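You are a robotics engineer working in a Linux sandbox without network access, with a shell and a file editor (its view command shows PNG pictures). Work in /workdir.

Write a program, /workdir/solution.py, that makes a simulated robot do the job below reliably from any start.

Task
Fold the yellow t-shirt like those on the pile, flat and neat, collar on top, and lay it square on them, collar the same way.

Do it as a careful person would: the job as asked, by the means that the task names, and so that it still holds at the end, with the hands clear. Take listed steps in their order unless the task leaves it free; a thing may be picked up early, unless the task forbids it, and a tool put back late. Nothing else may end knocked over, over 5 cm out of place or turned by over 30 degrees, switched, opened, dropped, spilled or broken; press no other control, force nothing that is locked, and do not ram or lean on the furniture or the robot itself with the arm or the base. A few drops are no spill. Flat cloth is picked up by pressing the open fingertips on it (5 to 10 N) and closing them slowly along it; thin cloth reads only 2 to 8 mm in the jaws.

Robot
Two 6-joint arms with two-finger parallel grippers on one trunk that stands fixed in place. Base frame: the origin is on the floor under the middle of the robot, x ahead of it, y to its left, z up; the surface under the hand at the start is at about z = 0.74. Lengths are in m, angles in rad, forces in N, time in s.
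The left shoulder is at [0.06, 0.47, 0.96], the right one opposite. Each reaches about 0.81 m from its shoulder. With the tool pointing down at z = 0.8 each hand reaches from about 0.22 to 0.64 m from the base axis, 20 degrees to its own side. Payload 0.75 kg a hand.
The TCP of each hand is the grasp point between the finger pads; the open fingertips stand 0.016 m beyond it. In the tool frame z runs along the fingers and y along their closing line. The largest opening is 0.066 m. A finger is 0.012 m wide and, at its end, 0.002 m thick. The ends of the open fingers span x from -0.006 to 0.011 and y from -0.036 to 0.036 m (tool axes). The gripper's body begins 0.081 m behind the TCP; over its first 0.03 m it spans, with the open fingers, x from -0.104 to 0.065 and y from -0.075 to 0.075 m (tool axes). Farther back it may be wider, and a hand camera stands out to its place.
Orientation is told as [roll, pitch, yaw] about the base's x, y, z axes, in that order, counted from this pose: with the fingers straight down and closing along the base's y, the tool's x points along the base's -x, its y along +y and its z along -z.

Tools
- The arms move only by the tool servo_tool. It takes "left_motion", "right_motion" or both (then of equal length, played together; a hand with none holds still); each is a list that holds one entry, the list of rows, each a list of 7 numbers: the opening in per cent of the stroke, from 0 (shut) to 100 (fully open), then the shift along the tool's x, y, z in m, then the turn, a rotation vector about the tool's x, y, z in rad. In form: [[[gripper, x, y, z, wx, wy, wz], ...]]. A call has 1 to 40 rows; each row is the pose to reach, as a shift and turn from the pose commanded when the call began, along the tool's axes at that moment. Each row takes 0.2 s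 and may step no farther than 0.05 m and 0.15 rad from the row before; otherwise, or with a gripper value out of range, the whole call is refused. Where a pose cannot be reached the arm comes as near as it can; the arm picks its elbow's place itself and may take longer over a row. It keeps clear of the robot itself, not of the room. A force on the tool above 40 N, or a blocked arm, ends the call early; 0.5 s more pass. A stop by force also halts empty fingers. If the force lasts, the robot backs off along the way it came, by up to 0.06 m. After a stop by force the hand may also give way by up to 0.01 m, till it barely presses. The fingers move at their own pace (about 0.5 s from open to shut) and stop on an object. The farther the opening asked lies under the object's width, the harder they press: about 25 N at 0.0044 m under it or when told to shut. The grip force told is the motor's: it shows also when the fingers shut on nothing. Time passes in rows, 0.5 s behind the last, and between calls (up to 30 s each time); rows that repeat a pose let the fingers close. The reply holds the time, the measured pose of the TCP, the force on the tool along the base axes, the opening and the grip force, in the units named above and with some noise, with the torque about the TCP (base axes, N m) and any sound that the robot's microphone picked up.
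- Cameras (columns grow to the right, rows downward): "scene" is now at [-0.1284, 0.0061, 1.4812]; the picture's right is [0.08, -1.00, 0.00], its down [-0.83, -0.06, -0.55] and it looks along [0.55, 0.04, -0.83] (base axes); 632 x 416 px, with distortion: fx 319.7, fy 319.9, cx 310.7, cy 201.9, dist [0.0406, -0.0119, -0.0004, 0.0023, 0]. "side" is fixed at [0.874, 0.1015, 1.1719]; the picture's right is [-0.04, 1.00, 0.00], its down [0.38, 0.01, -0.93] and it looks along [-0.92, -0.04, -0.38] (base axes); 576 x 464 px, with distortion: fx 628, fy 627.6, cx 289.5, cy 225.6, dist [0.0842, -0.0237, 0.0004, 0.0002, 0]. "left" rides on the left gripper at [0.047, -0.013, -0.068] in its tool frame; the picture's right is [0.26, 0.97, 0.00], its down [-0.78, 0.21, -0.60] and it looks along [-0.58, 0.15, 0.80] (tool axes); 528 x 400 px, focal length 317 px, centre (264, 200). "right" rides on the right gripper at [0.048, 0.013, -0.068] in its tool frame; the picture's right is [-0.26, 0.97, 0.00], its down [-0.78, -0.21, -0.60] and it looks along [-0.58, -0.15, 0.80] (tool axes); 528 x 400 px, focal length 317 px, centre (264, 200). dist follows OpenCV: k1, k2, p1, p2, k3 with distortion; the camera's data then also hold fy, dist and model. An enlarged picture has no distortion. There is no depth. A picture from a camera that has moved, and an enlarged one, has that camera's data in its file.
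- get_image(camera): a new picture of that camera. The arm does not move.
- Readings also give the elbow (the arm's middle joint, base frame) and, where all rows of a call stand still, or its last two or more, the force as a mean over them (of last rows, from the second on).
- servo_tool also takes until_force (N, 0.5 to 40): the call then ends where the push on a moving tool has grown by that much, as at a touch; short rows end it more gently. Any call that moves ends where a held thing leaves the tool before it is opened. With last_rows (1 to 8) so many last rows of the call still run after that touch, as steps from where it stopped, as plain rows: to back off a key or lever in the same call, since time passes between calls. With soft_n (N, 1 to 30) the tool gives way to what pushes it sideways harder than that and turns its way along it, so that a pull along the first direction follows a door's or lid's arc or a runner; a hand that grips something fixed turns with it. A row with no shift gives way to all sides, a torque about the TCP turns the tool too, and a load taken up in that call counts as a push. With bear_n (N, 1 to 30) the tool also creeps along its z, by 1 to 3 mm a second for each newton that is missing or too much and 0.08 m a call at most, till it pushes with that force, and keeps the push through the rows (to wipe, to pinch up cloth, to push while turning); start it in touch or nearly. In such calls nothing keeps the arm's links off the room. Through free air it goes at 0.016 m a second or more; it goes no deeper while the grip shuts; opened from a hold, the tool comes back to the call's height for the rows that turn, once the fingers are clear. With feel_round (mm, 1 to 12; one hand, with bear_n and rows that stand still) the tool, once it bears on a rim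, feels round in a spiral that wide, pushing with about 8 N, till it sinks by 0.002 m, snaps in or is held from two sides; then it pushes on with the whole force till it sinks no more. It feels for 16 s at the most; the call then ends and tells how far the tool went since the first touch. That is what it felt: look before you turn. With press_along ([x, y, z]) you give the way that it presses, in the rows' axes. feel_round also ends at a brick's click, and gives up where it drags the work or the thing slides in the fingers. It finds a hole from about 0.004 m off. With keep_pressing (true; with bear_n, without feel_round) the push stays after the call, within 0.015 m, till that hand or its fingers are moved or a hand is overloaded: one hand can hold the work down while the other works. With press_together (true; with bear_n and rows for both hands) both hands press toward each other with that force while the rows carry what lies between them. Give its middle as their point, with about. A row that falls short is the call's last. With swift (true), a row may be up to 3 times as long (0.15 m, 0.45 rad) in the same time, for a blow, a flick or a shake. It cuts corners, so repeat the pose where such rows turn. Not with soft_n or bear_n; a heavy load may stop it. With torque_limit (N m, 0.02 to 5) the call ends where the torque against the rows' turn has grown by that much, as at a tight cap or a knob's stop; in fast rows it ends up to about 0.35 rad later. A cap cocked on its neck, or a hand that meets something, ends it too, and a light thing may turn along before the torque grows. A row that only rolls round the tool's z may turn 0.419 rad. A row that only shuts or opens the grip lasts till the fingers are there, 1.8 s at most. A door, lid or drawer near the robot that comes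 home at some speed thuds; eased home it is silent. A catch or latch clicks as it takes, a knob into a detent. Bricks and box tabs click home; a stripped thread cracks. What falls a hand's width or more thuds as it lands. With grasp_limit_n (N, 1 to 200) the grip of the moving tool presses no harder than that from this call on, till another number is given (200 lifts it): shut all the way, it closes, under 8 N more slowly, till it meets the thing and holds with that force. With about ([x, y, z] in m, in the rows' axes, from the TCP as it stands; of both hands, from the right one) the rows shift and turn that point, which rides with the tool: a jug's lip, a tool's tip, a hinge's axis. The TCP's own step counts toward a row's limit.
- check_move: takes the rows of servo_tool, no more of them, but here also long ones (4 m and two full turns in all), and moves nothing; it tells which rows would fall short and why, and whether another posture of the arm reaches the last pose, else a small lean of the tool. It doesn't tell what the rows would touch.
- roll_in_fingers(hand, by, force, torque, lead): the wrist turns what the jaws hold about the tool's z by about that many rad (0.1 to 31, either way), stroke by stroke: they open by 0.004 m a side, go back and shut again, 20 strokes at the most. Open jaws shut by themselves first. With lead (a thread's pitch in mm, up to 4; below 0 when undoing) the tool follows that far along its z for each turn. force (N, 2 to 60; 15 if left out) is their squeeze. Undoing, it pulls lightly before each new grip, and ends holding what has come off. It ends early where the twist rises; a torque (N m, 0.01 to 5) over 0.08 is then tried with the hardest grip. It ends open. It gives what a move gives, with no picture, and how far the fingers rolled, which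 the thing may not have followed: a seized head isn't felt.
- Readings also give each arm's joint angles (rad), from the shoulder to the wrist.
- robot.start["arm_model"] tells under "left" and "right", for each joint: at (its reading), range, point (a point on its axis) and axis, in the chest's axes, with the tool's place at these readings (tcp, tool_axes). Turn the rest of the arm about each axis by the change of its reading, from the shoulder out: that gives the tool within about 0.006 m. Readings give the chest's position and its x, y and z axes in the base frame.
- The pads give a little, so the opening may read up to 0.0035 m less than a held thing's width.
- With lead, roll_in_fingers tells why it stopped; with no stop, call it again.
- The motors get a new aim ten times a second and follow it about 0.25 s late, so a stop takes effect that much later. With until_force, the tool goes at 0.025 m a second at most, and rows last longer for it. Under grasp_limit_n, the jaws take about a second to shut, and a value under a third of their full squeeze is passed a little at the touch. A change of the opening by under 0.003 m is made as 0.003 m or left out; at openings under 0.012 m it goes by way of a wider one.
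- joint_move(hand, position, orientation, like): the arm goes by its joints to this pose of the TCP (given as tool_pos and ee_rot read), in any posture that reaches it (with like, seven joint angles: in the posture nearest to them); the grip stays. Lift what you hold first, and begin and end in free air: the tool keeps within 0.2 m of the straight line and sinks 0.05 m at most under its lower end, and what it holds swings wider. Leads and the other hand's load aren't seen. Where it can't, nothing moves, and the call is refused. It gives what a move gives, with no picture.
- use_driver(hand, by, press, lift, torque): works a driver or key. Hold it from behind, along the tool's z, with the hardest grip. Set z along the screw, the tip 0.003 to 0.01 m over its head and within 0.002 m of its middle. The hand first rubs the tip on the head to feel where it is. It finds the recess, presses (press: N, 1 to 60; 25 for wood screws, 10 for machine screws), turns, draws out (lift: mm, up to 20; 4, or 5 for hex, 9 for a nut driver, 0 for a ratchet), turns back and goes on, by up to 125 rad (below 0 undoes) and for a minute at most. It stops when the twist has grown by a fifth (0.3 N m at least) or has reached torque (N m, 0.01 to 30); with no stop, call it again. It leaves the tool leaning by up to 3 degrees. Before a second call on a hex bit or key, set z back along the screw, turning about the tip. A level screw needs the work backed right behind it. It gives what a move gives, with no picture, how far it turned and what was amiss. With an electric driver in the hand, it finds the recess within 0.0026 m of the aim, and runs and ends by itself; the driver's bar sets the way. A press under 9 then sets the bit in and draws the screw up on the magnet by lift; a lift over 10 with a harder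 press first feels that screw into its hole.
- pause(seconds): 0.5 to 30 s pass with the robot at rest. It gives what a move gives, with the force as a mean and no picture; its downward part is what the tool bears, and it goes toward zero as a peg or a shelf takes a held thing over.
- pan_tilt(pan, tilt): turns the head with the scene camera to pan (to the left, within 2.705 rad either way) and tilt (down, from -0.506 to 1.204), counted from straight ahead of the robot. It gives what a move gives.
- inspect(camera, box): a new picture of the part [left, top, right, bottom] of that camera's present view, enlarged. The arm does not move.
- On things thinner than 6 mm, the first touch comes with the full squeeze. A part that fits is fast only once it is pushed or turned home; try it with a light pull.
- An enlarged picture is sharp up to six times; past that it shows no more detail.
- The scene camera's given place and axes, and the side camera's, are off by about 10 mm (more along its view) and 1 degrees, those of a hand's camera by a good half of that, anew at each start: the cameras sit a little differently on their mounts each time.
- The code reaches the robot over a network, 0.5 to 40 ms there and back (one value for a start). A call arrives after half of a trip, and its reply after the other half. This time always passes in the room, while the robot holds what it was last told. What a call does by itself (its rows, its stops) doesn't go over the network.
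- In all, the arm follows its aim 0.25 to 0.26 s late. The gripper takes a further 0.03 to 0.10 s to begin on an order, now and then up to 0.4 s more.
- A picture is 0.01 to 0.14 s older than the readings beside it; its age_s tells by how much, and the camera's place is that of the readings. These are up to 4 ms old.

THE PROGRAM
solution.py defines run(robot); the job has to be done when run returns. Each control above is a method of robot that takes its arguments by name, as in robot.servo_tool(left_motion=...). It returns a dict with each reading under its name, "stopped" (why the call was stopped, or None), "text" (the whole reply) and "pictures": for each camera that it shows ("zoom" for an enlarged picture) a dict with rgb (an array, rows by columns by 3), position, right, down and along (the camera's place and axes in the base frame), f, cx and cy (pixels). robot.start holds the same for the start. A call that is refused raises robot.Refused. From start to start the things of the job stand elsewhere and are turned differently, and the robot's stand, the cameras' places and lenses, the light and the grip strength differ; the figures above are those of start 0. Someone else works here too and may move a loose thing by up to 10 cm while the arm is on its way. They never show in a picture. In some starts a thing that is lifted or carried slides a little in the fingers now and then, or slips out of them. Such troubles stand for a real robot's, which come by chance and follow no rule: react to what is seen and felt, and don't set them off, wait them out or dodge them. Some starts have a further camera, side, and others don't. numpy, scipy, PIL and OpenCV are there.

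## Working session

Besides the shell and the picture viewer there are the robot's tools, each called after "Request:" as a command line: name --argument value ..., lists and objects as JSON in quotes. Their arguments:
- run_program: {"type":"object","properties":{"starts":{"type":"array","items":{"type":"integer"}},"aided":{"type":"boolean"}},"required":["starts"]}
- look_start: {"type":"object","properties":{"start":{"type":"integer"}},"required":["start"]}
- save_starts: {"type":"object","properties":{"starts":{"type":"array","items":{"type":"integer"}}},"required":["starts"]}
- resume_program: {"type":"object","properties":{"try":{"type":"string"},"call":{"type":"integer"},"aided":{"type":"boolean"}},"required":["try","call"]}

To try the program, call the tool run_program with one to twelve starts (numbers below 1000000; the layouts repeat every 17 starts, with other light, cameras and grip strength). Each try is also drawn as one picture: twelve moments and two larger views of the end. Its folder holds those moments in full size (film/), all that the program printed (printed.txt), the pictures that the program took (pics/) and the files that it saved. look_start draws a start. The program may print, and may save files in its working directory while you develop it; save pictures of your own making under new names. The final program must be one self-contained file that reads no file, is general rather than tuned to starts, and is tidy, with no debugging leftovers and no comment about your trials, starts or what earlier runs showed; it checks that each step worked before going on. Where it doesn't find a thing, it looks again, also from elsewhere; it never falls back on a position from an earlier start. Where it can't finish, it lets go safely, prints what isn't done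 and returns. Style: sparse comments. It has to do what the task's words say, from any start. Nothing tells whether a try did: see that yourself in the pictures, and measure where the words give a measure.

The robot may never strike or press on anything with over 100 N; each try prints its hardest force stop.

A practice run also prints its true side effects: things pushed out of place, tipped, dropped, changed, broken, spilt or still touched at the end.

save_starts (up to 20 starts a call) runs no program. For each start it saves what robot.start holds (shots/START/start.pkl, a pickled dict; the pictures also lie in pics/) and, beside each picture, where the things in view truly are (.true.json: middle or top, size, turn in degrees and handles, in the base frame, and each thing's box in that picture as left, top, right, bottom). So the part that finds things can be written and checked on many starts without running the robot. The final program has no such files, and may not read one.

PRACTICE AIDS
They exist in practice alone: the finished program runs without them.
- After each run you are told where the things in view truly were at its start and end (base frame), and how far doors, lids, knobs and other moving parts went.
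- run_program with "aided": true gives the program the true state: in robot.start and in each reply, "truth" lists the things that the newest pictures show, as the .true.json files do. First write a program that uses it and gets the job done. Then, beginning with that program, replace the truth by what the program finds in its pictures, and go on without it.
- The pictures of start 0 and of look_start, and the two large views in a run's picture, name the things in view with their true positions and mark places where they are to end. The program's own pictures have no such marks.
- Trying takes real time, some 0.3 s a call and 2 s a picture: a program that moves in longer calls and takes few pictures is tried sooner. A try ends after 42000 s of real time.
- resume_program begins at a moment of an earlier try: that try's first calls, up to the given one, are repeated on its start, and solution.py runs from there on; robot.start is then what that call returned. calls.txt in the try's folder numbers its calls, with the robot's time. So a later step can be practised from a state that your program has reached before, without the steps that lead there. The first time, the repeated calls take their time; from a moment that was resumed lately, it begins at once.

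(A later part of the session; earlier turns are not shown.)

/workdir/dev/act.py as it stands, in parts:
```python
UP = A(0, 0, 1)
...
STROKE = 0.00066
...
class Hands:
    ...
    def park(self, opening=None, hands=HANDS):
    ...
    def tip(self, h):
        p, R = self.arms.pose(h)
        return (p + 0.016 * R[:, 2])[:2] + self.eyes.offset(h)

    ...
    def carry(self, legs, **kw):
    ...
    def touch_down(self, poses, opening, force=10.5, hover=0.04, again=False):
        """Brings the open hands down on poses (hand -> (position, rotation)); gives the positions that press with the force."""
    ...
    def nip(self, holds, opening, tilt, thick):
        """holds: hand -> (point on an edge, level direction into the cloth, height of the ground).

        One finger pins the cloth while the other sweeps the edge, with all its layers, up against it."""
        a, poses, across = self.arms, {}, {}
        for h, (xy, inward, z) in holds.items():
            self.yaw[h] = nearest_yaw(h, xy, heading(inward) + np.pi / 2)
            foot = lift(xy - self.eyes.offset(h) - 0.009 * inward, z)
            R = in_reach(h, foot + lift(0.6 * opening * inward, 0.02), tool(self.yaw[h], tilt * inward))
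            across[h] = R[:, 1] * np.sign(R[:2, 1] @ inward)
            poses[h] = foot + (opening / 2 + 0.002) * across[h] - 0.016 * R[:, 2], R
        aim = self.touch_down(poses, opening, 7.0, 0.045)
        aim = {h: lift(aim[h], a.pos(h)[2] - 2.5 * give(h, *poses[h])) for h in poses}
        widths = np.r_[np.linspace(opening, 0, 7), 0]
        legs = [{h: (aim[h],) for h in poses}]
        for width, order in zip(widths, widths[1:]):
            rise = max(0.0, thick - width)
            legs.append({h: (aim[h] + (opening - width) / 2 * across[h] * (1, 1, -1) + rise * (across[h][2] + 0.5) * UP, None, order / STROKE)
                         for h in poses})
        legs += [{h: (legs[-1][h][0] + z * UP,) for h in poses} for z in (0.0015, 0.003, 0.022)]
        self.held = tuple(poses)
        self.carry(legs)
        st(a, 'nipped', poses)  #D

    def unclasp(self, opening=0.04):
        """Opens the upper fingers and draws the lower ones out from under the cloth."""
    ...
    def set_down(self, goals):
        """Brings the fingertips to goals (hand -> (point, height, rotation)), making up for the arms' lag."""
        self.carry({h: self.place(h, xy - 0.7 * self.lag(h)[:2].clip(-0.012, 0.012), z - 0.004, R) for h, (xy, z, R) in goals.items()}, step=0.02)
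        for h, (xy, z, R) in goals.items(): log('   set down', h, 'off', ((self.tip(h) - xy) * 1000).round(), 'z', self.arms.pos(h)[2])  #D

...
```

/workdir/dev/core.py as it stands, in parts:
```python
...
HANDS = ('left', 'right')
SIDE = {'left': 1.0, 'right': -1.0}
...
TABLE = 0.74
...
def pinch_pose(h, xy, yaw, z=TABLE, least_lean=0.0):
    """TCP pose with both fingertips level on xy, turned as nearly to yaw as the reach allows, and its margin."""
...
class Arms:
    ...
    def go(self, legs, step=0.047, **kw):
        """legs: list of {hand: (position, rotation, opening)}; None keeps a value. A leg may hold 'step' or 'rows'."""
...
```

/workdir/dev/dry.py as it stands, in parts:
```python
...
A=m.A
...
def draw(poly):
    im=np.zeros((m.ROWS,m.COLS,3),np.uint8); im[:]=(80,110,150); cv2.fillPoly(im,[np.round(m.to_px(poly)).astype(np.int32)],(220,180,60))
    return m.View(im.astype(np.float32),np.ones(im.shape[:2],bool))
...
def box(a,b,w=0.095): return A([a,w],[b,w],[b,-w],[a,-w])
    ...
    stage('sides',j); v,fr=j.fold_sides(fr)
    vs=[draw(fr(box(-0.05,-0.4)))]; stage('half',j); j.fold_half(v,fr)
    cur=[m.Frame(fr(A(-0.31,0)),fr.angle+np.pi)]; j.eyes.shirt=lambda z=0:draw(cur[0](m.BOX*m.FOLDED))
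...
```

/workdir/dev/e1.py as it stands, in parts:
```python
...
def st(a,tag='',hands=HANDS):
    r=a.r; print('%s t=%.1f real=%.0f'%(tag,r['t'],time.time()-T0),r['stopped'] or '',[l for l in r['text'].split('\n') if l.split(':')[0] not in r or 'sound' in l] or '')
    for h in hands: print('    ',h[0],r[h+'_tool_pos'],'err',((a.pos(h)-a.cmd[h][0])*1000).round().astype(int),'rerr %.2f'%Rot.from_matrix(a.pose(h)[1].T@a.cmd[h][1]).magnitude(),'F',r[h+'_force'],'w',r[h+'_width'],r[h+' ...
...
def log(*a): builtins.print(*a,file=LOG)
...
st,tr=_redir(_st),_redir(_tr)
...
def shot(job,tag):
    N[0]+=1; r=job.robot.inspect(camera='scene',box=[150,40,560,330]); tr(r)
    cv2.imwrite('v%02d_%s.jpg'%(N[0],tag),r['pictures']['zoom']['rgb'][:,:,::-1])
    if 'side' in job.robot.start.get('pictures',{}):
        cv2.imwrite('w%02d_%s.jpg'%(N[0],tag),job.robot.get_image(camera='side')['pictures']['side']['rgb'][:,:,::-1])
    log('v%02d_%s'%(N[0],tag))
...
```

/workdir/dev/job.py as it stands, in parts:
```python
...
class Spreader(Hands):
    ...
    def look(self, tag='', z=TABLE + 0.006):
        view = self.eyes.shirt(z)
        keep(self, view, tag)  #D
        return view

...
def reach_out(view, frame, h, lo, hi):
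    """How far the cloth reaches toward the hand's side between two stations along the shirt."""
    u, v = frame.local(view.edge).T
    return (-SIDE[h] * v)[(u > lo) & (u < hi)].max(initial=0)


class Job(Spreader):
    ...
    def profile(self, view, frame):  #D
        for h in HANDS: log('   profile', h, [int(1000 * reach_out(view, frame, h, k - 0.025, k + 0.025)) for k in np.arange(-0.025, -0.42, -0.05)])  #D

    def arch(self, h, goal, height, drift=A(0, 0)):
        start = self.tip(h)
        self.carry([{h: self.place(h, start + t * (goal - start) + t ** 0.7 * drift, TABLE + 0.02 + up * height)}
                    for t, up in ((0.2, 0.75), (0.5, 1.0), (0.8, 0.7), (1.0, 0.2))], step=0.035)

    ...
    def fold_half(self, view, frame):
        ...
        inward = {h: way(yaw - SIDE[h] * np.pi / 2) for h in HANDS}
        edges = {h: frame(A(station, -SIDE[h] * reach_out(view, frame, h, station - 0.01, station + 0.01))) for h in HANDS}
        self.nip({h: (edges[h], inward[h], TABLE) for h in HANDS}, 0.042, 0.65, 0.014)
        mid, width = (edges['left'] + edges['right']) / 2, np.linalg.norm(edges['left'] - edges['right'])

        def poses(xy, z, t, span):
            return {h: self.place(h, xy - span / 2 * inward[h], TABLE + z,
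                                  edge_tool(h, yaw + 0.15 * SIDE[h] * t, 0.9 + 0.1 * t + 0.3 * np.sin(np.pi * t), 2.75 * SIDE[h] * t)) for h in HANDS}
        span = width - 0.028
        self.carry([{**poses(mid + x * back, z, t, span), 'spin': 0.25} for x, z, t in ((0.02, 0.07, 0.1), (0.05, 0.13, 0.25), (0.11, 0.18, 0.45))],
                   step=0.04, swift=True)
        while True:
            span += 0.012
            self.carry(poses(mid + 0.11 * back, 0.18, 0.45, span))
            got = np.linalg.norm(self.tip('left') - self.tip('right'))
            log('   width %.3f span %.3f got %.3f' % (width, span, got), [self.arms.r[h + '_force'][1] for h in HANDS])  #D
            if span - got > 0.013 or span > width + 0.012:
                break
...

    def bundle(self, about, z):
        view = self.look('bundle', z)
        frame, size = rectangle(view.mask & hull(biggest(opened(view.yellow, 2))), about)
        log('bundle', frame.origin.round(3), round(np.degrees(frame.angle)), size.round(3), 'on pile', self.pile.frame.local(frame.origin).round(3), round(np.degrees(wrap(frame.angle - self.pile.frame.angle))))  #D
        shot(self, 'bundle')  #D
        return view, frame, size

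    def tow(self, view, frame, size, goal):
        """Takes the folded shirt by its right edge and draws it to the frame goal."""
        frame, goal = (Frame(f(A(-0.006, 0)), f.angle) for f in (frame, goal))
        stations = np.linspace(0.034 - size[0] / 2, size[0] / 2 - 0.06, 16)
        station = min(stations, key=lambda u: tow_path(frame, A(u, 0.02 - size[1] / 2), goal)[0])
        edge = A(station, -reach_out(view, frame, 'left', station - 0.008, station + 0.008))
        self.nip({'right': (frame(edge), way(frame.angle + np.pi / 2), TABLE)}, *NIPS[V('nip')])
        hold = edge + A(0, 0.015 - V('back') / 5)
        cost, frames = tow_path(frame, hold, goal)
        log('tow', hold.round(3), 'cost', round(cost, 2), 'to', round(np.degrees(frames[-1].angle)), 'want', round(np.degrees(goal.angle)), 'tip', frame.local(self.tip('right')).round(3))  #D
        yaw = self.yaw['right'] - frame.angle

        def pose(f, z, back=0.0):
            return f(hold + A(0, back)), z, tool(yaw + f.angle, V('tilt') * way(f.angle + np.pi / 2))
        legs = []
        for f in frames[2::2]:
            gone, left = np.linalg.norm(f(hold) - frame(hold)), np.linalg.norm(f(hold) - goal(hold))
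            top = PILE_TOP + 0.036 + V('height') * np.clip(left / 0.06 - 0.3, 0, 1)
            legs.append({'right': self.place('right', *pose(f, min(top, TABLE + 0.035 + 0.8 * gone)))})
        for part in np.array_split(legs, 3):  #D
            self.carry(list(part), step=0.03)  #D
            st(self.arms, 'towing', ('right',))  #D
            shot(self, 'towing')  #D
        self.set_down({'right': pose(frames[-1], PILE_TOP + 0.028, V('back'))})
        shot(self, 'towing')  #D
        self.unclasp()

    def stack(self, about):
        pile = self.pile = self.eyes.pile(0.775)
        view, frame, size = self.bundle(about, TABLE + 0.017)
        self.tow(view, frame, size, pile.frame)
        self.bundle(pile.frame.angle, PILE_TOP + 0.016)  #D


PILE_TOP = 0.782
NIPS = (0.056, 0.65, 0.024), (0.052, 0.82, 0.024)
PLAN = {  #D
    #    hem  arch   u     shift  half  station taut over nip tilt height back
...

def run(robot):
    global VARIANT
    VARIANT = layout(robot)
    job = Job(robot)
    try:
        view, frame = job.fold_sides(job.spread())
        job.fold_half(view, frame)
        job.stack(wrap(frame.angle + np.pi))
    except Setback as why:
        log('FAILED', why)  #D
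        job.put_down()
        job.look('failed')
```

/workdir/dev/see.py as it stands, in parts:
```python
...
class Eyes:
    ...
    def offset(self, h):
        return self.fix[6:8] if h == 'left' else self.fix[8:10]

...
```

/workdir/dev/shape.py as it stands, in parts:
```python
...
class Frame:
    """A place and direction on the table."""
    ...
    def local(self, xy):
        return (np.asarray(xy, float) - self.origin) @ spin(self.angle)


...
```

View /workdir/dev/s.png

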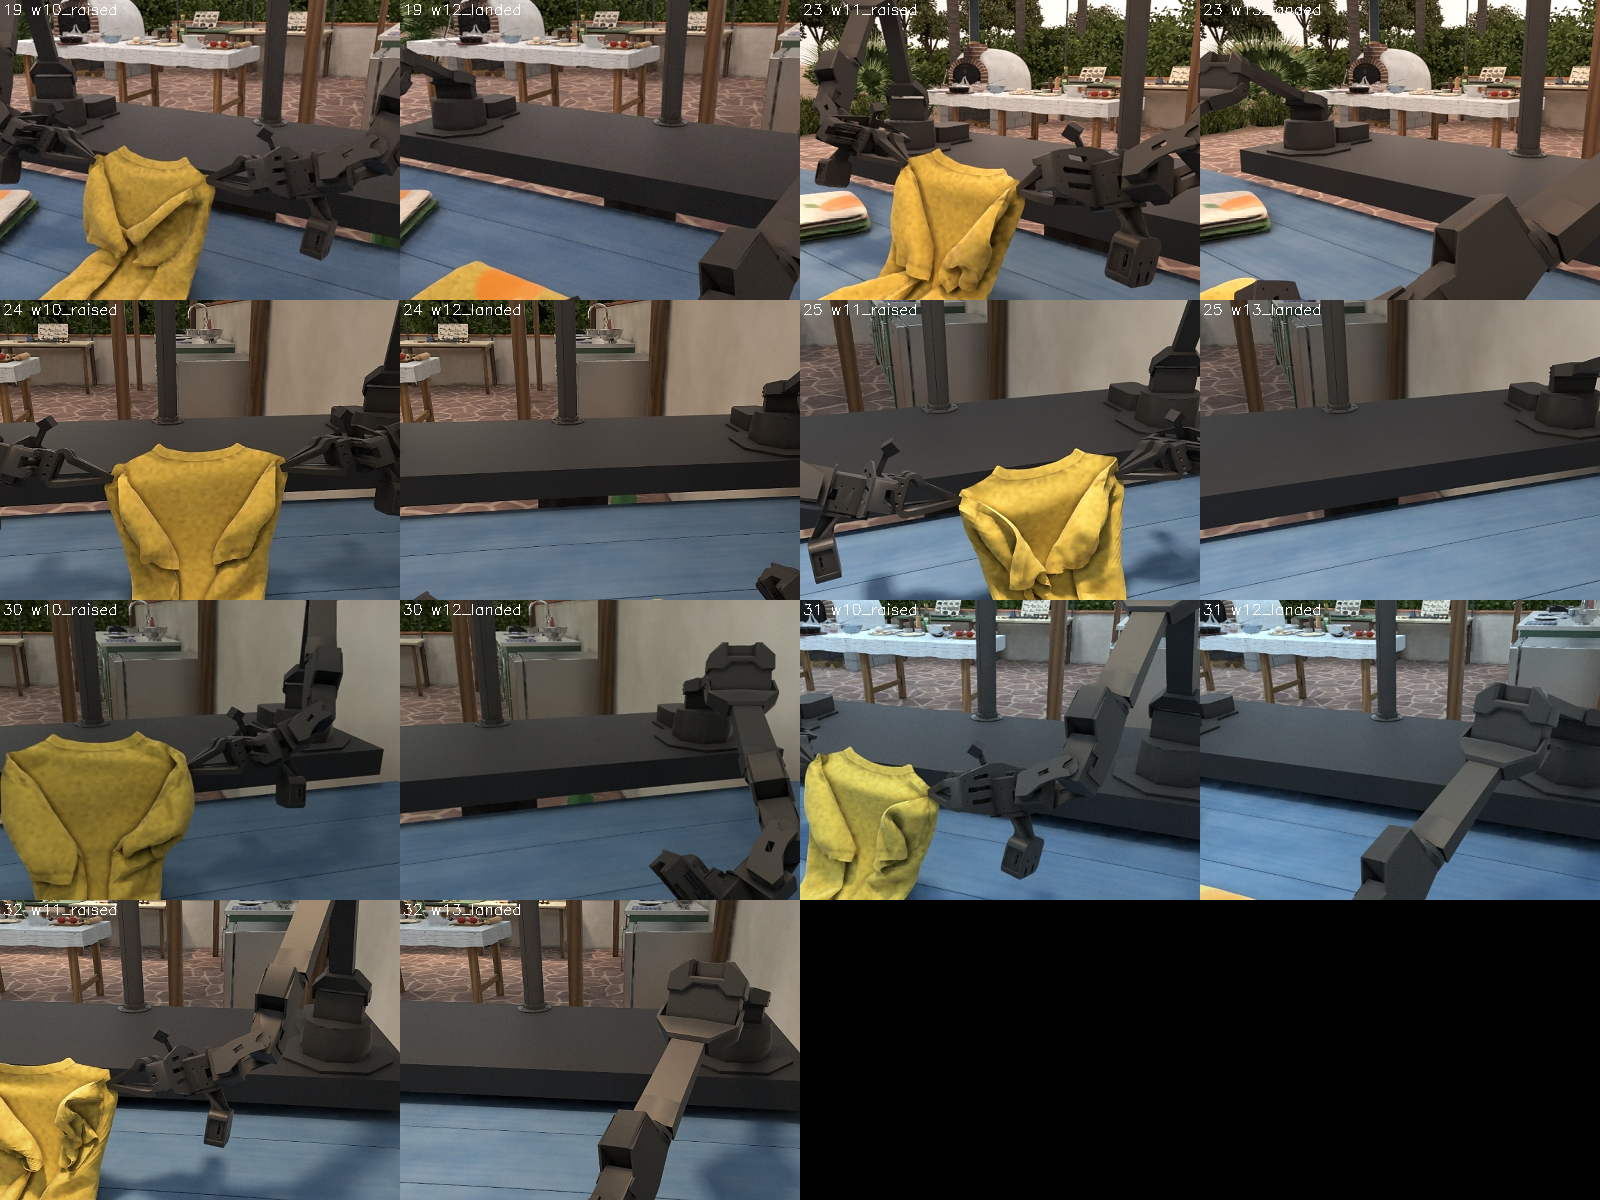

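```bash
cd /workdir/dev; cp act.py act_013.py; cp job.py job_013.py; python3 - <<'E'
s=open('act.py').read()
old=s[s.index("        aim = self.touch_down(poses, opening, 7.0, 0.045)"):s.index("        self.held = tuple(poses)\n        self.carry(legs)")]
new='''        aim = self.touch_down(poses, opening, V('press'), 0.045)
        legs = [{h: (aim[h],) for h in poses}]
        for width in np.linspace(opening, 0, 8)[1:]:
            rise = max(0.0, thick - width)
            legs.append({h: (aim[h] + (opening - width) / 2 * across[h] * (1, 1, -1) + rise * (across[h][2] + 0.5) * UP, None, width / STROKE)
                         for h in poses})
        legs += [{h: (legs[-1][h][0] + z * UP,) for h in poses} for z in (0.0012, 0.0024, 0.0036, 0.025)]
'''
s=s.replace(old,new)
open('act.py','w').write(s)

s=open('job.py').read()
old=s[s.index("        span = width - 0.028\n"):s.index("    def bundle(self, about, z):")]
new='''        span = width + V('taut')
        self.carry([{**poses(mid + x * back, z, t, span - less), 'spin': 0.25}
                    for x, z, t, less in ((0.025, 0.07, 0.1, 0.02), (0.07, 0.13, 0.25, 0.008), (0.13, 0.175, 0.42, 0))], step=0.04, swift=True)
        shot(self, 'raised')  #D
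        u, v = frame.local(self.look('raised').edge).T
        end = np.median(u[(abs(v) < 0.05) & (u < u.min() + 0.04)])
        rim = v[u < end + 0.05]
        goal = frame(A(end - V('over') + collar - station, (rim.min() + rim.max()) / 4))
        log('hem end', round(end, 3), frame(A(end, 0)).round(3), 'goal', goal.round(3), 'from', mid.round(3), 'collar', round(collar, 3), 'station', round(station, 3), 'width', round(width, 3))  #D
        order = V('paths')
        for k, name in enumerate(order + 'GNG'):
            step, path = LANDINGS[name]
            self.carry([{**poses(mid + x * (goal - mid), z, t, span - less), 'spin': 0.25 if step < 0.05 else 0.42} for x, z, t, less in path] +
                       [{**poses(goal + 0.003 * back, 0.026, 1.0, span), 'step': 0.025}], step=step, swift=True)
            view = self.look('landed' + name, TABLE + 0.02)
            bulge = [self.bulge(view, Frame(goal, frame.angle), h) for h in HANDS]
            log('landing', name, np.round(bulge, 3), 'got', round(np.linalg.norm(self.tip('left') - self.tip('right')), 3), 'off', frame.local((self.tip('left') + self.tip('right')) / 2).round(3) - frame.local(goal).round(3), [self.arms.r[h + '_width'] for h in HANDS])  #D
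            if k >= len(order) - 1 and max(bulge) < 0.012 or k == len(order) + 2:
                break
            self.carry([{**poses(mid + x * (goal - mid), z, t, span), 'spin': 0.3} for x, z, t in ((0.88, 0.07, 0.85), (0.62, 0.14, 0.62), (0.36, 0.172, 0.42))] +
                       [{'rows': 2}], step=0.05, swift=True)
        shot(self, 'landed')  #D
        self.unclasp(0.036)

    def bulge(self, view, frame, h):
        """How far anything stands out of the side of the folded shirt, whose hold is at the frame's origin."""
        u = np.arange(0.01, 0.16, 0.01)
        reach = np.array([reach_out(view, frame, h, k - 0.005, k + 0.005) for k in u])
        return (reach - np.interp(u, u[[0, -1]], reach[[0, -1]])).max()

    def pat(self, frame, size):
        poses = {h: pinch_pose(h, frame(A(0.022 - size[0] / 2, SIDE[h] * (size[1] / 2 - 0.035))) - self.eyes.offset(h), frame.angle, TABLE + 0.008, 0.3)[:2] for h in HANDS}
        self.touch_down(poses, 0.04, 8, 0.06)
        self.arms.go({h: (self.arms.cmd[h][0] + 0.08 * UP,) for h in HANDS})
        self.park(60)

'''
s=s.replace(old,new)
s=s.replace('''        view, frame, size = self.bundle(about, TABLE + 0.017)
        self.tow(''','''        view, frame, size = self.bundle(about, TABLE + 0.017)
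        if V('pat'):  #D
            self.pat(frame, size)  #D
            view, frame, size = self.bundle(about, TABLE + 0.017)  #D
        self.tow(''')
old=s[s.index("        for part in np.array_split(legs, 3):  #D"):s.index("        self.unclasp()\n\n    def stack")]
new='''        for part in legs[:5], legs[5:9]:  #D
            self.carry(list(part), step=0.03)  #D
            st(self.arms, 'towing', ('right',))  #D
            shot(self, 'towing')  #D
        self.look('short', PILE_TOP + 0.016)  #D
        log('   tip', self.tip('right').round(4), 'frame', frames[-3].origin.round(4), round(frames[-3].angle, 3))  #D
        self.carry(legs[9:], step=0.02)
        self.set_down({'right': pose(frames[-1], PILE_TOP + 0.028, V('back'))})
        self.look('there', PILE_TOP + 0.016)  #D
        log('   tip', self.tip('right').round(4), 'frame', frames[-1].origin.round(4), round(frames[-1].angle, 3))  #D
'''
s=s.replace(old,new)
old=s[s.index("PLAN = {  #D"):s.index("def run(robot):")]
new='''LANDINGS = {
    'H': (0.035, ((0.55, 0.175, 0.62, 0), (0.75, 0.14, 0.78, 0), (0.9, 0.1, 0.9, 0), (0.98, 0.06, 1.0, 0))),
    'G': (0.035, ((0.5, 0.172, 0.52, 0), (0.65, 0.13, 0.62, 0), (0.8, 0.085, 0.76, 0), (0.92, 0.052, 0.9, 0))),
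    'L': (0.035, ((0.42, 0.155, 0.5, 0), (0.54, 0.105, 0.62, 0), (0.68, 0.07, 0.78, 0), (0.86, 0.052, 0.95, 0))),
    'N': (0.035, ((0.5, 0.172, 0.52, 0.04), (0.65, 0.13, 0.62, 0.06), (0.8, 0.085, 0.76, 0.05), (0.92, 0.055, 0.9, 0.012))),
    'M': (0.035, ((0.55, 0.172, 0.6, 0.04), (0.75, 0.135, 0.76, 0.07), (0.9, 0.09, 0.9, 0.05), (0.98, 0.055, 1.0, 0.008))),
    'F': (0.09, ((0.55, 0.165, 0.6, 0), (0.8, 0.095, 0.78, 0), (0.96, 0.045, 0.96, 0)))}
PLAN = {  #D
    #    hem  arch   u     shift  half  station taut over nip tilt height back press pat paths
    1: (0.04, 0.045, -0.135, 0.02, 0.09, 0.048, -0.006, 0.036, 0, 0.9, 0.01, 0.0, 8, 0, 'GHLMFN'),
    2: (0.04, 0.07, -0.15, 0.02, 0.09, 0.048, -0.012, 0.036, 1, 1.05, 0.01, 0.015, 8, 1, 'HLNFMG'),
    5: (0.035, 0.07, -0.135, 0.01, 0.092, 0.042, -0.006, 0.036, 1, 0.9, 0.0, 0.015, 7, 0, 'LNHFMG'),
    6: (0.045, 0.07, -0.135, 0.025, 0.092, 0.048, -0.012, 0.045, 0, 1.05, 0.025, 0.0, 9, 1, 'NMGHFL'),
    7: (0.035, 0.045, -0.15, 0.015, 0.088, 0.055, 0.0, 0.036, 1, 1.05, 0.01, 0.015, 8, 0, 'MFLGHN'),
    8: (0.045, 0.06, -0.15, 0.025, 0.09, 0.048, -0.006, 0.036, 0, 0.9, 0.025, 0.015, 7, 0, 'FGNLHM'),
    9: (0.04, 0.045, -0.12, 0.015, 0.092, 0.048, -0.012, 0.036, 1, 0.9, 0.01, 0.0, 9, 1, 'GMHNLF'),
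    11: (0.03, 0.07, -0.15, 0.02, 0.09, 0.042, 0.0, 0.045, 0, 1.05, 0.0, 0.015, 8, 0, 'LFMHNG'),
    12: (0.045, 0.045, -0.15, 0.03, 0.092, 0.048, -0.006, 0.036, 1, 1.05, 0.025, 0.0, 7, 0, 'NHFGML'),
    13: (0.05, 0.045, -0.135, 0.02, 0.088, 0.055, -0.012, 0.036, 0, 0.9, 0.01, 0.015, 9, 0, 'MGLFHN'),
    14: (0.04, 0.06, -0.135, 0.01, 0.09, 0.048, -0.006, 0.036, 0, 0.9, 0.01, 0.015, 8, 0, 'FNHMLG'),
    15: (0.03, 0.06, -0.135, 0.015, 0.094, 0.048, 0.0, 0.045, 1, 0.9, 0.04, 0.015, 8, 1, 'HMFNGL')}
def V(name): return PLAN.get(VARIANT, PLAN[1])['hem arch u shift half station taut over nip tilt height back press pat paths'.split().index(name)]  #D


'''
s=s.replace(old,new)
open('job.py','w').write(s)
s=open('dry.py').read()
s=s.replace("vs=[draw(fr(box(-0.05,-0.4)))]; stage","vs=[draw(fr(box(-0.05,-0.4)))]+[draw(fr(box(-0.2,-0.42)))]*12; stage")
open('dry.py','w').write(s)
E
./mk.sh core.py e1.py see.py shape.py act.py job.py; timeout 560 python3 dry.py 0:1 2:2 9:9 11:11 14:14 2>&1 | cut -c1-170 | grep -v '^HANDS CLOSE 0.0[0-3].*0\.2[4-9]' | tail -70
```

```text
built
-- stack 138.9
       bundle [ 0.561 -0.001] -2 [0.237 0.199] on pile [-0.037  0.399] 11
       tow [ 0.011 -0.08 ] cost 0.02 to -12 want -13 tip [ 0.011 -0.058]
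       bundle [ 0.496 -0.414] 4 [0.234 0.195] on pile [-0.007 -0.018] 17
-- end 154.8
===== 2 2 lane [0.205 0.   ] [0.655 0.   ]
-- hem 1.3
[0.25038942 0.00033973]
-- sides 12.8
-- half 44.8
       hem end -0.4 [0.652 0.   ] goal [0.64  0.001] from [ 0.298 -0.   ] collar 0.002 station -0.046 width 0.188
-- stack 83.4
       bundle [ 0.561 -0.001] -2 [0.237 0.199] on pile [0.256 0.283] -24
HANDS CLOSE 0.003 [array([0.462, 0.067, 0.896]), array([ 0.458, -0.061,  0.896])]
HANDS CLOSE 0.003 [array([0.462, 0.067, 0.861]), array([ 0.458, -0.061,  0.861])]
HANDS CLOSE 0.003 [array([0.462, 0.067, 0.826]), array([ 0.458, -0.061,  0.826])]
HANDS CLOSE 0.004 [array([0.462, 0.067, 0.803]), array([ 0.458, -0.062,  0.804])]
HANDS CLOSE 0.004 [array([0.462, 0.067, 0.781]), array([ 0.458, -0.062,  0.781])]
HANDS CLOSE 0.004 [array([0.462, 0.067, 0.759]), array([ 0.457, -0.062,  0.759])]
HANDS CLOSE 0.004 [array([0.462, 0.067, 0.799]), array([ 0.458, -0.062,  0.799])]
HANDS CLOSE 0.004 [array([0.462, 0.067, 0.839]), array([ 0.458, -0.062,  0.839])]
HANDS CLOSE 0.004 [array([0.462, 0.067, 0.87 ]), array([ 0.458, -0.062,  0.87 ])]
       bundle [ 0.561 -0.001] -2 [0.237 0.199] on pile [0.256 0.283] -24
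       tow [-0.066 -0.086] cost 0.02 to 21 want 22 tip [-0.066 -0.07 ]
       bundle [ 0.455 -0.358] 16 [0.236 0.196] on pile [ 0.024 -0.008] -6
-- end 104.5
===== 9 9 lane [0.205 0.03 ] [0.655 0.007]
-- hem 1.5
[0.25040935 0.02784944]
-- sides 13.0
-- half 44.4
       hem end -0.4 [0.651 0.007] goal [0.639 0.008] from [0.298 0.025] collar 0.002 station -0.046 width 0.191
-- stack 83.0
       bundle [0.561 0.012] -3 [0.233 0.194] on pile [0.287 0.205] -28
HANDS CLOSE 0.002 [array([0.465, 0.079, 0.896]), array([ 0.458, -0.044,  0.896])]
HANDS CLOSE 0.002 [array([0.465, 0.079, 0.861]), array([ 0.458, -0.044,  0.861])]
HANDS CLOSE 0.002 [array([0.465, 0.079, 0.826]), array([ 0.458, -0.044,  0.826])]
HANDS CLOSE 0.002 [array([0.466, 0.079, 0.803]), array([ 0.458, -0.044,  0.803])]
HANDS CLOSE 0.002 [array([0.466, 0.08 , 0.781]), array([ 0.458, -0.044,  0.781])]
HANDS CLOSE 0.002 [array([0.466, 0.08 , 0.759]), array([ 0.458, -0.044,  0.759])]
HANDS CLOSE 0.002 [array([0.466, 0.08 , 0.799]), array([ 0.458, -0.044,  0.798])]
HANDS CLOSE 0.002 [array([0.466, 0.08 , 0.839]), array([ 0.458, -0.044,  0.838])]
HANDS CLOSE 0.003 [array([0.466, 0.08 , 0.87 ]), array([ 0.455, -0.047,  0.87 ])]
       bundle [0.561 0.012] -3 [0.233 0.194] on pile [0.287 0.205] -28
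       tow [-0.083 -0.081] cost 0.02 to 25 want 25 tip [-0.083 -0.068]
       bundle [ 0.426 -0.29 ] 11 [0.235 0.194] on pile [ 0.038 -0.013] -14
-- end 104.1
===== 11 11 lane [0.205 0.   ] [0.655 0.   ]
-- hem 1.5
[0.25038942 0.00033973]
-- sides 13.0
-- half 44.8
       hem end -0.4 [0.652 0.   ] goal [0.655 0.001] from [ 0.292 -0.   ] collar 0.002 station -0.04 width 0.188
-- stack 83.6
       bundle [ 0.561 -0.001] -2 [0.237 0.199] on pile [-0.107  0.388] 27
       tow [ 0.02  -0.081] cost 0.02 to -30 want -29 tip [ 0.02  -0.056]
       bundle [ 0.465 -0.417] -40 [0.237 0.198] on pile [ 0.011 -0.023] -11
-- end 99.5
===== 14 14 lane [0.205  0.0825] [0.655   0.01925]
-- hem 1.5
[0.25420079 0.07577141]
-- sides 13.0
-- half 44.6
JOINT right [ 0.3   -0.019  0.805] [ 0.94  0.83 -0.96  1.95  0.39 -0.62] 0.7
       hem end -0.399 [0.651 0.02 ] goal [0.639 0.022] from [0.3   0.069] collar 0.004 station -0.044 width 0.192
-- stack 83.6
       bundle [0.563 0.032] -10 [0.237 0.198] on pile [0.287 0.155] -43
       tow [-0.084 -0.087] cost 0.05 to 32 want 33 tip [-0.084 -0.061]
       bundle [ 0.404 -0.243] 27 [0.234 0.195] on pile [0.004 0.012] -6
-- end 99.3
```

```bash
cd /workdir/dev; python3 - <<'E'
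s=open('job.py').read()
old=s[s.index("        poses = {h: pinch_pose(h, frame(A(0.022"):s.index("    def bundle(self, about, z):")]
new='''        for h in HANDS:
            xy = frame(A(0.022 - size[0] / 2, SIDE[h] * (size[1] / 2 - 0.035)))
            self.touch_down({h: pinch_pose(h, xy - self.eyes.offset(h), frame.angle, TABLE + 0.008)[:2]}, 0.04, 8, 0.06)
            self.park(60)

'''
s=s.replace(old,new)
open('job.py','w').write(s)
E
./mk.sh core.py e1.py see.py shape.py act.py job.py; timeout 560 python3 dry.py 0:1 2:2 15:15 2>&1 | cut -c1-170 | grep -v '^HANDS CLOSE 0.0[0-3].*0\.2[4-9]' | tail -32
```

```text
built
-- sides 69.5
-- half 100.3
       hem end -0.4 [0.652 0.   ] goal [0.64  0.001] from [ 0.298 -0.   ] collar 0.002 station -0.046 width 0.188
-- stack 138.9
       bundle [ 0.561 -0.001] -2 [0.237 0.199] on pile [-0.037  0.399] 11
       tow [ 0.011 -0.08 ] cost 0.02 to -12 want -13 tip [ 0.011 -0.058]
       bundle [ 0.488 -0.391] -24 [0.236 0.197] on pile [-0.02   0.003] -11
-- end 154.8
===== 2 2 lane [0.205 0.   ] [0.655 0.   ]
-- hem 1.3
[0.25038942 0.00033973]
-- sides 12.8
-- half 44.8
       hem end -0.4 [0.652 0.   ] goal [0.64  0.001] from [ 0.298 -0.   ] collar 0.002 station -0.046 width 0.188
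-- stack 83.4
       bundle [ 0.561 -0.001] -2 [0.237 0.199] on pile [0.256 0.283] -24
       bundle [ 0.561 -0.001] -2 [0.237 0.199] on pile [0.256 0.283] -24
       tow [-0.066 -0.086] cost 0.02 to 21 want 22 tip [-0.066 -0.07 ]
       bundle [ 0.438 -0.362] 27 [0.237 0.197] on pile [ 0.006 -0.006] 5
-- end 108.5
===== 15 15 lane [0.205 0.   ] [0.655 0.   ]
-- hem 1.5
[0.25038942 0.00033973]
-- sides 13.0
-- half 44.4
       hem end -0.4 [0.652 0.   ] goal [0.649 0.001] from [ 0.298 -0.   ] collar 0.002 station -0.046 width 0.188
-- stack 82.8
       bundle [ 0.561 -0.001] -2 [0.237 0.199] on pile [0.052 0.381] 7
       bundle [ 0.561 -0.001] -2 [0.237 0.199] on pile [0.052 0.381] 7
       tow [-0.008 -0.084] cost 0.02 to -10 want -9 tip [-0.008 -0.068]
       bundle [ 0.483 -0.413] -13 [0.237 0.197] on pile [ 0.039 -0.039] -4
-- end 108.3
```

Request:
run_program --starts '[35,36,39,40,41,42,43,45,46,47,48,49]' --aided true

```text
start 35: the program ran to its end; ended at 189 s after 196 calls; force stops 0; side effects: none; picture: runs/014_start35/film.png
truly, at the start (base frame, m): yellow t-shirt middle [0.31, 0.059, 0.768], its own corners (two of the hem, then the upper outer ends) [[0.25, 0.085, 0.742], [0.266, -0.005, 0.742], [0.292, -0.036, 0.741], [0.278, 0.146, 0.741]], the middle of its top edge [0.406, 0.024, 0.742], 20% lying open
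truly, at the end (base frame, m): yellow t-shirt middle [0.398, -0.41, 0.785], its own corners (two of the hem, then the upper outer ends) [[0.455, -0.348, 0.792], [0.507, -0.422, 0.798], [0.447, -0.409, 0.788], [0.308, -0.344, 0.741]], the middle of its top edge [0.486, -0.353, 0.783], 31% lying open; folded white t-shirt middle [0.41, -0.457, 0.771], turned -57.0 degrees; folded green t-shirt middle [0.406, -0.451, 0.75], turned -62.0 degrees

start 36: the program ran to its end; ended at 180 s after 195 calls; force stops 0; side effects: none; picture: runs/014_start36/film.png
truly, at the start (base frame, m): yellow t-shirt middle [0.432, 0.026, 0.768], its own corners (two of the hem, then the upper outer ends) [[0.381, 0.067, 0.742], [0.372, -0.024, 0.742], [0.389, -0.061, 0.741], [0.424, 0.119, 0.741]], the middle of its top edge [0.515, -0.033, 0.742], 21% lying open; folded white t-shirt middle [0.43, -0.359, 0.771], turned -68.0 degrees; folded green t-shirt middle [0.428, -0.356, 0.75], turned -70.0 degrees
truly, at the end (base frame, m): yellow t-shirt middle [0.377, -0.351, 0.791], its own corners (two of the hem, then the upper outer ends) [[0.388, -0.169, 0.742], [0.466, -0.29, 0.801], [0.398, -0.457, 0.788], [0.354, -0.368, 0.791]], the middle of its top edge [0.441, -0.318, 0.799], 32% lying open; folded white t-shirt middle [0.427, -0.367, 0.771], turned -65.0 degrees; folded green t-shirt middle [0.427, -0.357, 0.75], turned -70.0 degrees

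start 39: the program ran to its end; ended at 186 s after 199 calls; force stops 0; side effects: none; picture: runs/014_start39/film.png
truly, at the start (base frame, m): yellow t-shirt middle [0.369, -0.013, 0.768], its own corners (two of the hem, then the upper outer ends) [[0.304, -0.004, 0.742], [0.344, -0.087, 0.742], [0.378, -0.11, 0.741], [0.314, 0.062, 0.741]], the middle of its top edge [0.47, -0.02, 0.742], 21% lying open
truly, at the end (base frame, m): yellow t-shirt middle [0.397, -0.494, 0.79], its own corners (two of the hem, then the upper outer ends) [[0.493, -0.35, 0.742], [0.382, -0.533, 0.783], [0.373, -0.604, 0.796], [0.411, -0.323, 0.744]], the middle of its top edge [0.502, -0.547, 0.782], 35% lying open; folded white t-shirt middle [0.395, -0.503, 0.771], turned -105.0 degrees; folded green t-shirt middle [0.393, -0.5, 0.75], turned -107.0 degrees

start 40: the program ran to its end; ended at 197 s after 207 calls; force stops 0; side effects: none; picture: runs/014_start40/film.png
truly, at the start (base frame, m): yellow t-shirt middle [0.37, 0.004, 0.768], its own corners (two of the hem, then the upper outer ends) [[0.32, 0.046, 0.742], [0.31, -0.045, 0.742], [0.326, -0.083, 0.741], [0.364, 0.097, 0.741]], the middle of its top edge [0.452, -0.056, 0.742], 21% lying open; folded white t-shirt middle [0.399, -0.386, 0.771], turned -114.0 degrees; folded green t-shirt middle [0.397, -0.377, 0.75], turned -116.0 degrees
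truly, at the end (base frame, m): yellow t-shirt middle [0.364, -0.381, 0.79], its own corners (two of the hem, then the upper outer ends) [[0.511, -0.344, 0.786], [0.464, -0.417, 0.803], [0.345, -0.405, 0.789], [0.352, -0.211, 0.743]], the middle of its top edge [0.428, -0.409, 0.804], 36% lying open; folded white t-shirt middle [0.399, -0.386, 0.771], turned -114.0 degrees; folded green t-shirt middle [0.397, -0.377, 0.75], turned -116.0 degrees

start 41: the program ran to its end; ended at 209 s after 220 calls; force stops 0; side effects: none; picture: runs/014_start41/film.png
truly, at the start (base frame, m): yellow t-shirt middle [0.435, 0.064, 0.768], its own corners (two of the hem, then the upper outer ends) [[0.379, 0.097, 0.742], [0.384, 0.006, 0.742], [0.407, -0.028, 0.741], [0.413, 0.155, 0.741]], the middle of its top edge [0.527, 0.02, 0.742], 21% lying open; folded white t-shirt middle [0.393, -0.471, 0.771], turned -113.0 degrees; folded green t-shirt middle [0.392, -0.463, 0.75], turned -115.0 degrees
truly, at the end (base frame, m): yellow t-shirt middle [0.437, -0.357, 0.769], its own corners (two of the hem, then the upper outer ends) [[0.557, -0.252, 0.768], [0.54, -0.35, 0.749], [0.321, -0.558, 0.774], [0.408, -0.277, 0.753]], the middle of its top edge [0.506, -0.426, 0.784], 40% lying open; folded white t-shirt middle [0.393, -0.471, 0.771], turned -113.0 degrees; folded green t-shirt middle [0.392, -0.463, 0.75], turned -115.0 degrees

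start 42: the program ran to its end; ended at 169 s after 181 calls; force stops 0; side effects: none; picture: runs/014_start42/film.png
truly, at the start (base frame, m): yellow t-shirt middle [0.367, -0.008, 0.768], its own corners (two of the hem, then the upper outer ends) [[0.302, -0.014, 0.742], [0.361, -0.085, 0.742], [0.399, -0.099, 0.741], [0.296, 0.053, 0.741]], the middle of its top edge [0.468, 0.01, 0.742], 21% lying open; folded white t-shirt middle [0.512, -0.364, 0.771], turned -73.0 degrees; folded green t-shirt middle [0.51, -0.357, 0.75], turned -75.0 degrees
truly, at the end (base frame, m): yellow t-shirt middle [0.477, -0.338, 0.789], its own corners (two of the hem, then the upper outer ends) [[0.535, -0.216, 0.752], [0.584, -0.255, 0.807], [0.476, -0.457, 0.792], [0.423, -0.288, 0.78]], the middle of its top edge [0.566, -0.337, 0.804], 31% lying open; folded white t-shirt middle [0.512, -0.365, 0.771], turned -72.0 degrees; folded green t-shirt middle [0.51, -0.357, 0.75], turned -75.0 degrees

start 43: the program ran to its end; ended at 164 s after 183 calls; force stops 0; side effects: none; picture: runs/014_start43/film.png
truly, at the start (base frame, m): yellow t-shirt middle [0.437, 0.112, 0.768], its own corners (two of the hem, then the upper outer ends) [[0.377, 0.139, 0.742], [0.393, 0.048, 0.742], [0.42, 0.017, 0.741], [0.404, 0.2, 0.741]], the middle of its top edge [0.533, 0.079, 0.742], 20% lying open; folded white t-shirt middle [0.387, -0.295, 0.771], turned -65.0 degrees; folded green t-shirt middle [0.384, -0.294, 0.75], turned -68.0 degrees
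truly, at the end (base frame, m): yellow t-shirt middle [0.351, -0.287, 0.791], its own corners (two of the hem, then the upper outer ends) [[0.376, -0.128, 0.743], [0.461, -0.248, 0.803], [0.366, -0.368, 0.8], [0.307, -0.308, 0.789]], the middle of its top edge [0.428, -0.232, 0.797], 31% lying open; folded white t-shirt middle [0.394, -0.296, 0.771], turned -59.0 degrees; folded green t-shirt middle [0.389, -0.291, 0.75], turned -67.0 degrees

start 45: the program ran to its end; ended at 184 s after 194 calls; force stops 0; side effects: none; picture: runs/014_start45/film.png
truly, at the start (base frame, m): yellow t-shirt middle [0.479, 0.067, 0.768], its own corners (two of the hem, then the upper outer ends) [[0.414, 0.077, 0.742], [0.453, -0.006, 0.742], [0.486, -0.03, 0.741], [0.425, 0.143, 0.741]], the middle of its top edge [0.58, 0.058, 0.742], 20% lying open
truly, at the end (base frame, m): yellow t-shirt middle [0.437, -0.407, 0.792], its own corners (two of the hem, then the upper outer ends) [[0.535, -0.431, 0.798], [0.514, -0.493, 0.783], [0.373, -0.475, 0.79], [0.505, -0.226, 0.743]], the middle of its top edge [0.514, -0.468, 0.804], 34% lying open; folded white t-shirt middle [0.467, -0.393, 0.771], turned -119.0 degrees; folded green t-shirt middle [0.465, -0.384, 0.75], turned -121.0 degrees

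start 46: the program ran to its end; ended at 188 s after 196 calls; force stops 0; side effects: none; picture: runs/014_start46/film.png
truly, at the start (base frame, m): yellow t-shirt middle [0.42, 0.076, 0.768], its own corners (two of the hem, then the upper outer ends) [[0.355, 0.088, 0.742], [0.392, 0.004, 0.742], [0.425, -0.02, 0.741], [0.368, 0.154, 0.741]], the middle of its top edge [0.521, 0.066, 0.742], 20% lying open; folded white t-shirt middle [0.461, -0.359, 0.771], turned -88.0 degrees; folded green t-shirt middle [0.459, -0.355, 0.75], turned -90.0 degrees
truly, at the end (base frame, m): yellow t-shirt middle [0.479, -0.241, 0.768], its own corners (two of the hem, then the upper outer ends) [[0.549, -0.053, 0.742], [0.616, -0.241, 0.757], [0.404, -0.468, 0.77], [0.424, -0.098, 0.742]], the middle of its top edge [0.551, -0.273, 0.791], 43% lying open; folded white t-shirt middle [0.461, -0.359, 0.771], turned -88.0 degrees; folded green t-shirt middle [0.459, -0.355, 0.75], turned -90.0 degrees

start 47: the program ran to its end; ended at 145 s after 168 calls; force stops 0; side effects: none; picture: runs/014_start47/film.png
truly, at the start (base frame, m): yellow t-shirt middle [0.43, 0.149, 0.768], its own corners (two of the hem, then the upper outer ends) [[0.367, 0.166, 0.742], [0.397, 0.079, 0.742], [0.427, 0.052, 0.741], [0.385, 0.231, 0.741]], the middle of its top edge [0.53, 0.13, 0.742], 20% lying open; folded white t-shirt middle [0.503, -0.381, 0.771], turned -113.0 degrees; folded green t-shirt middle [0.501, -0.372, 0.75], turned -115.0 degrees
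truly, at the end (base frame, m): yellow t-shirt middle [0.499, -0.366, 0.797], its own corners (two of the hem, then the upper outer ends) [[0.597, -0.347, 0.794], [0.559, -0.459, 0.8], [0.472, -0.423, 0.803], [0.505, -0.283, 0.791]], the middle of its top edge [0.601, -0.409, 0.786], 27% lying open; folded white t-shirt middle [0.496, -0.399, 0.771], turned -112.0 degrees; folded green t-shirt middle [0.5, -0.375, 0.75], turned -115.0 degrees

start 48: the program ran to its end; ended at 183 s after 187 calls; force stops 0; side effects: none; picture: runs/014_start48/film.png
truly, at the start (base frame, m): yellow t-shirt middle [0.363, 0.149, 0.768], its own corners (two of the hem, then the upper outer ends) [[0.304, 0.177, 0.742], [0.317, 0.086, 0.742], [0.342, 0.054, 0.741], [0.334, 0.237, 0.741]], the middle of its top edge [0.458, 0.111, 0.742], 20% lying open; folded white t-shirt middle [0.406, -0.255, 0.771], turned -57.0 degrees; folded green t-shirt middle [0.402, -0.256, 0.75], turned -59.0 degrees
truly, at the end (base frame, m): yellow t-shirt middle [0.387, -0.274, 0.792], its own corners (two of the hem, then the upper outer ends) [[0.45, -0.156, 0.796], [0.477, -0.227, 0.793], [0.387, -0.347, 0.795], [0.306, -0.273, 0.79]], the middle of its top edge [0.477, -0.216, 0.792], 30% lying open; folded white t-shirt middle [0.414, -0.279, 0.771], turned -48.0 degrees; folded green t-shirt middle [0.406, -0.255, 0.75], turned -60.0 degrees

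start 49: the program ran to its end; ended at 175 s after 186 calls; force stops 0; side effects: none; picture: runs/014_start49/film.png
truly, at the start (base frame, m): yellow t-shirt middle [0.389, 0.152, 0.768], its own corners (two of the hem, then the upper outer ends) [[0.327, 0.173, 0.742], [0.352, 0.085, 0.742], [0.381, 0.056, 0.741], [0.349, 0.237, 0.741]], the middle of its top edge [0.488, 0.127, 0.742], 21% lying open; folded white t-shirt middle [0.449, -0.37, 0.771], turned -99.0 degrees; folded green t-shirt middle [0.448, -0.371, 0.75], turned -102.0 degrees
truly, at the end (base frame, m): yellow t-shirt middle [0.418, -0.352, 0.787], its own corners (two of the hem, then the upper outer ends) [[0.53, -0.255, 0.779], [0.509, -0.328, 0.798], [0.397, -0.394, 0.793], [0.342, -0.26, 0.783]], the middle of its top edge [0.517, -0.367, 0.795], 34% lying open; folded white t-shirt middle [0.448, -0.378, 0.771], turned -95.0 degrees; folded green t-shirt middle [0.448, -0.371, 0.75], turned -102.0 degrees
```

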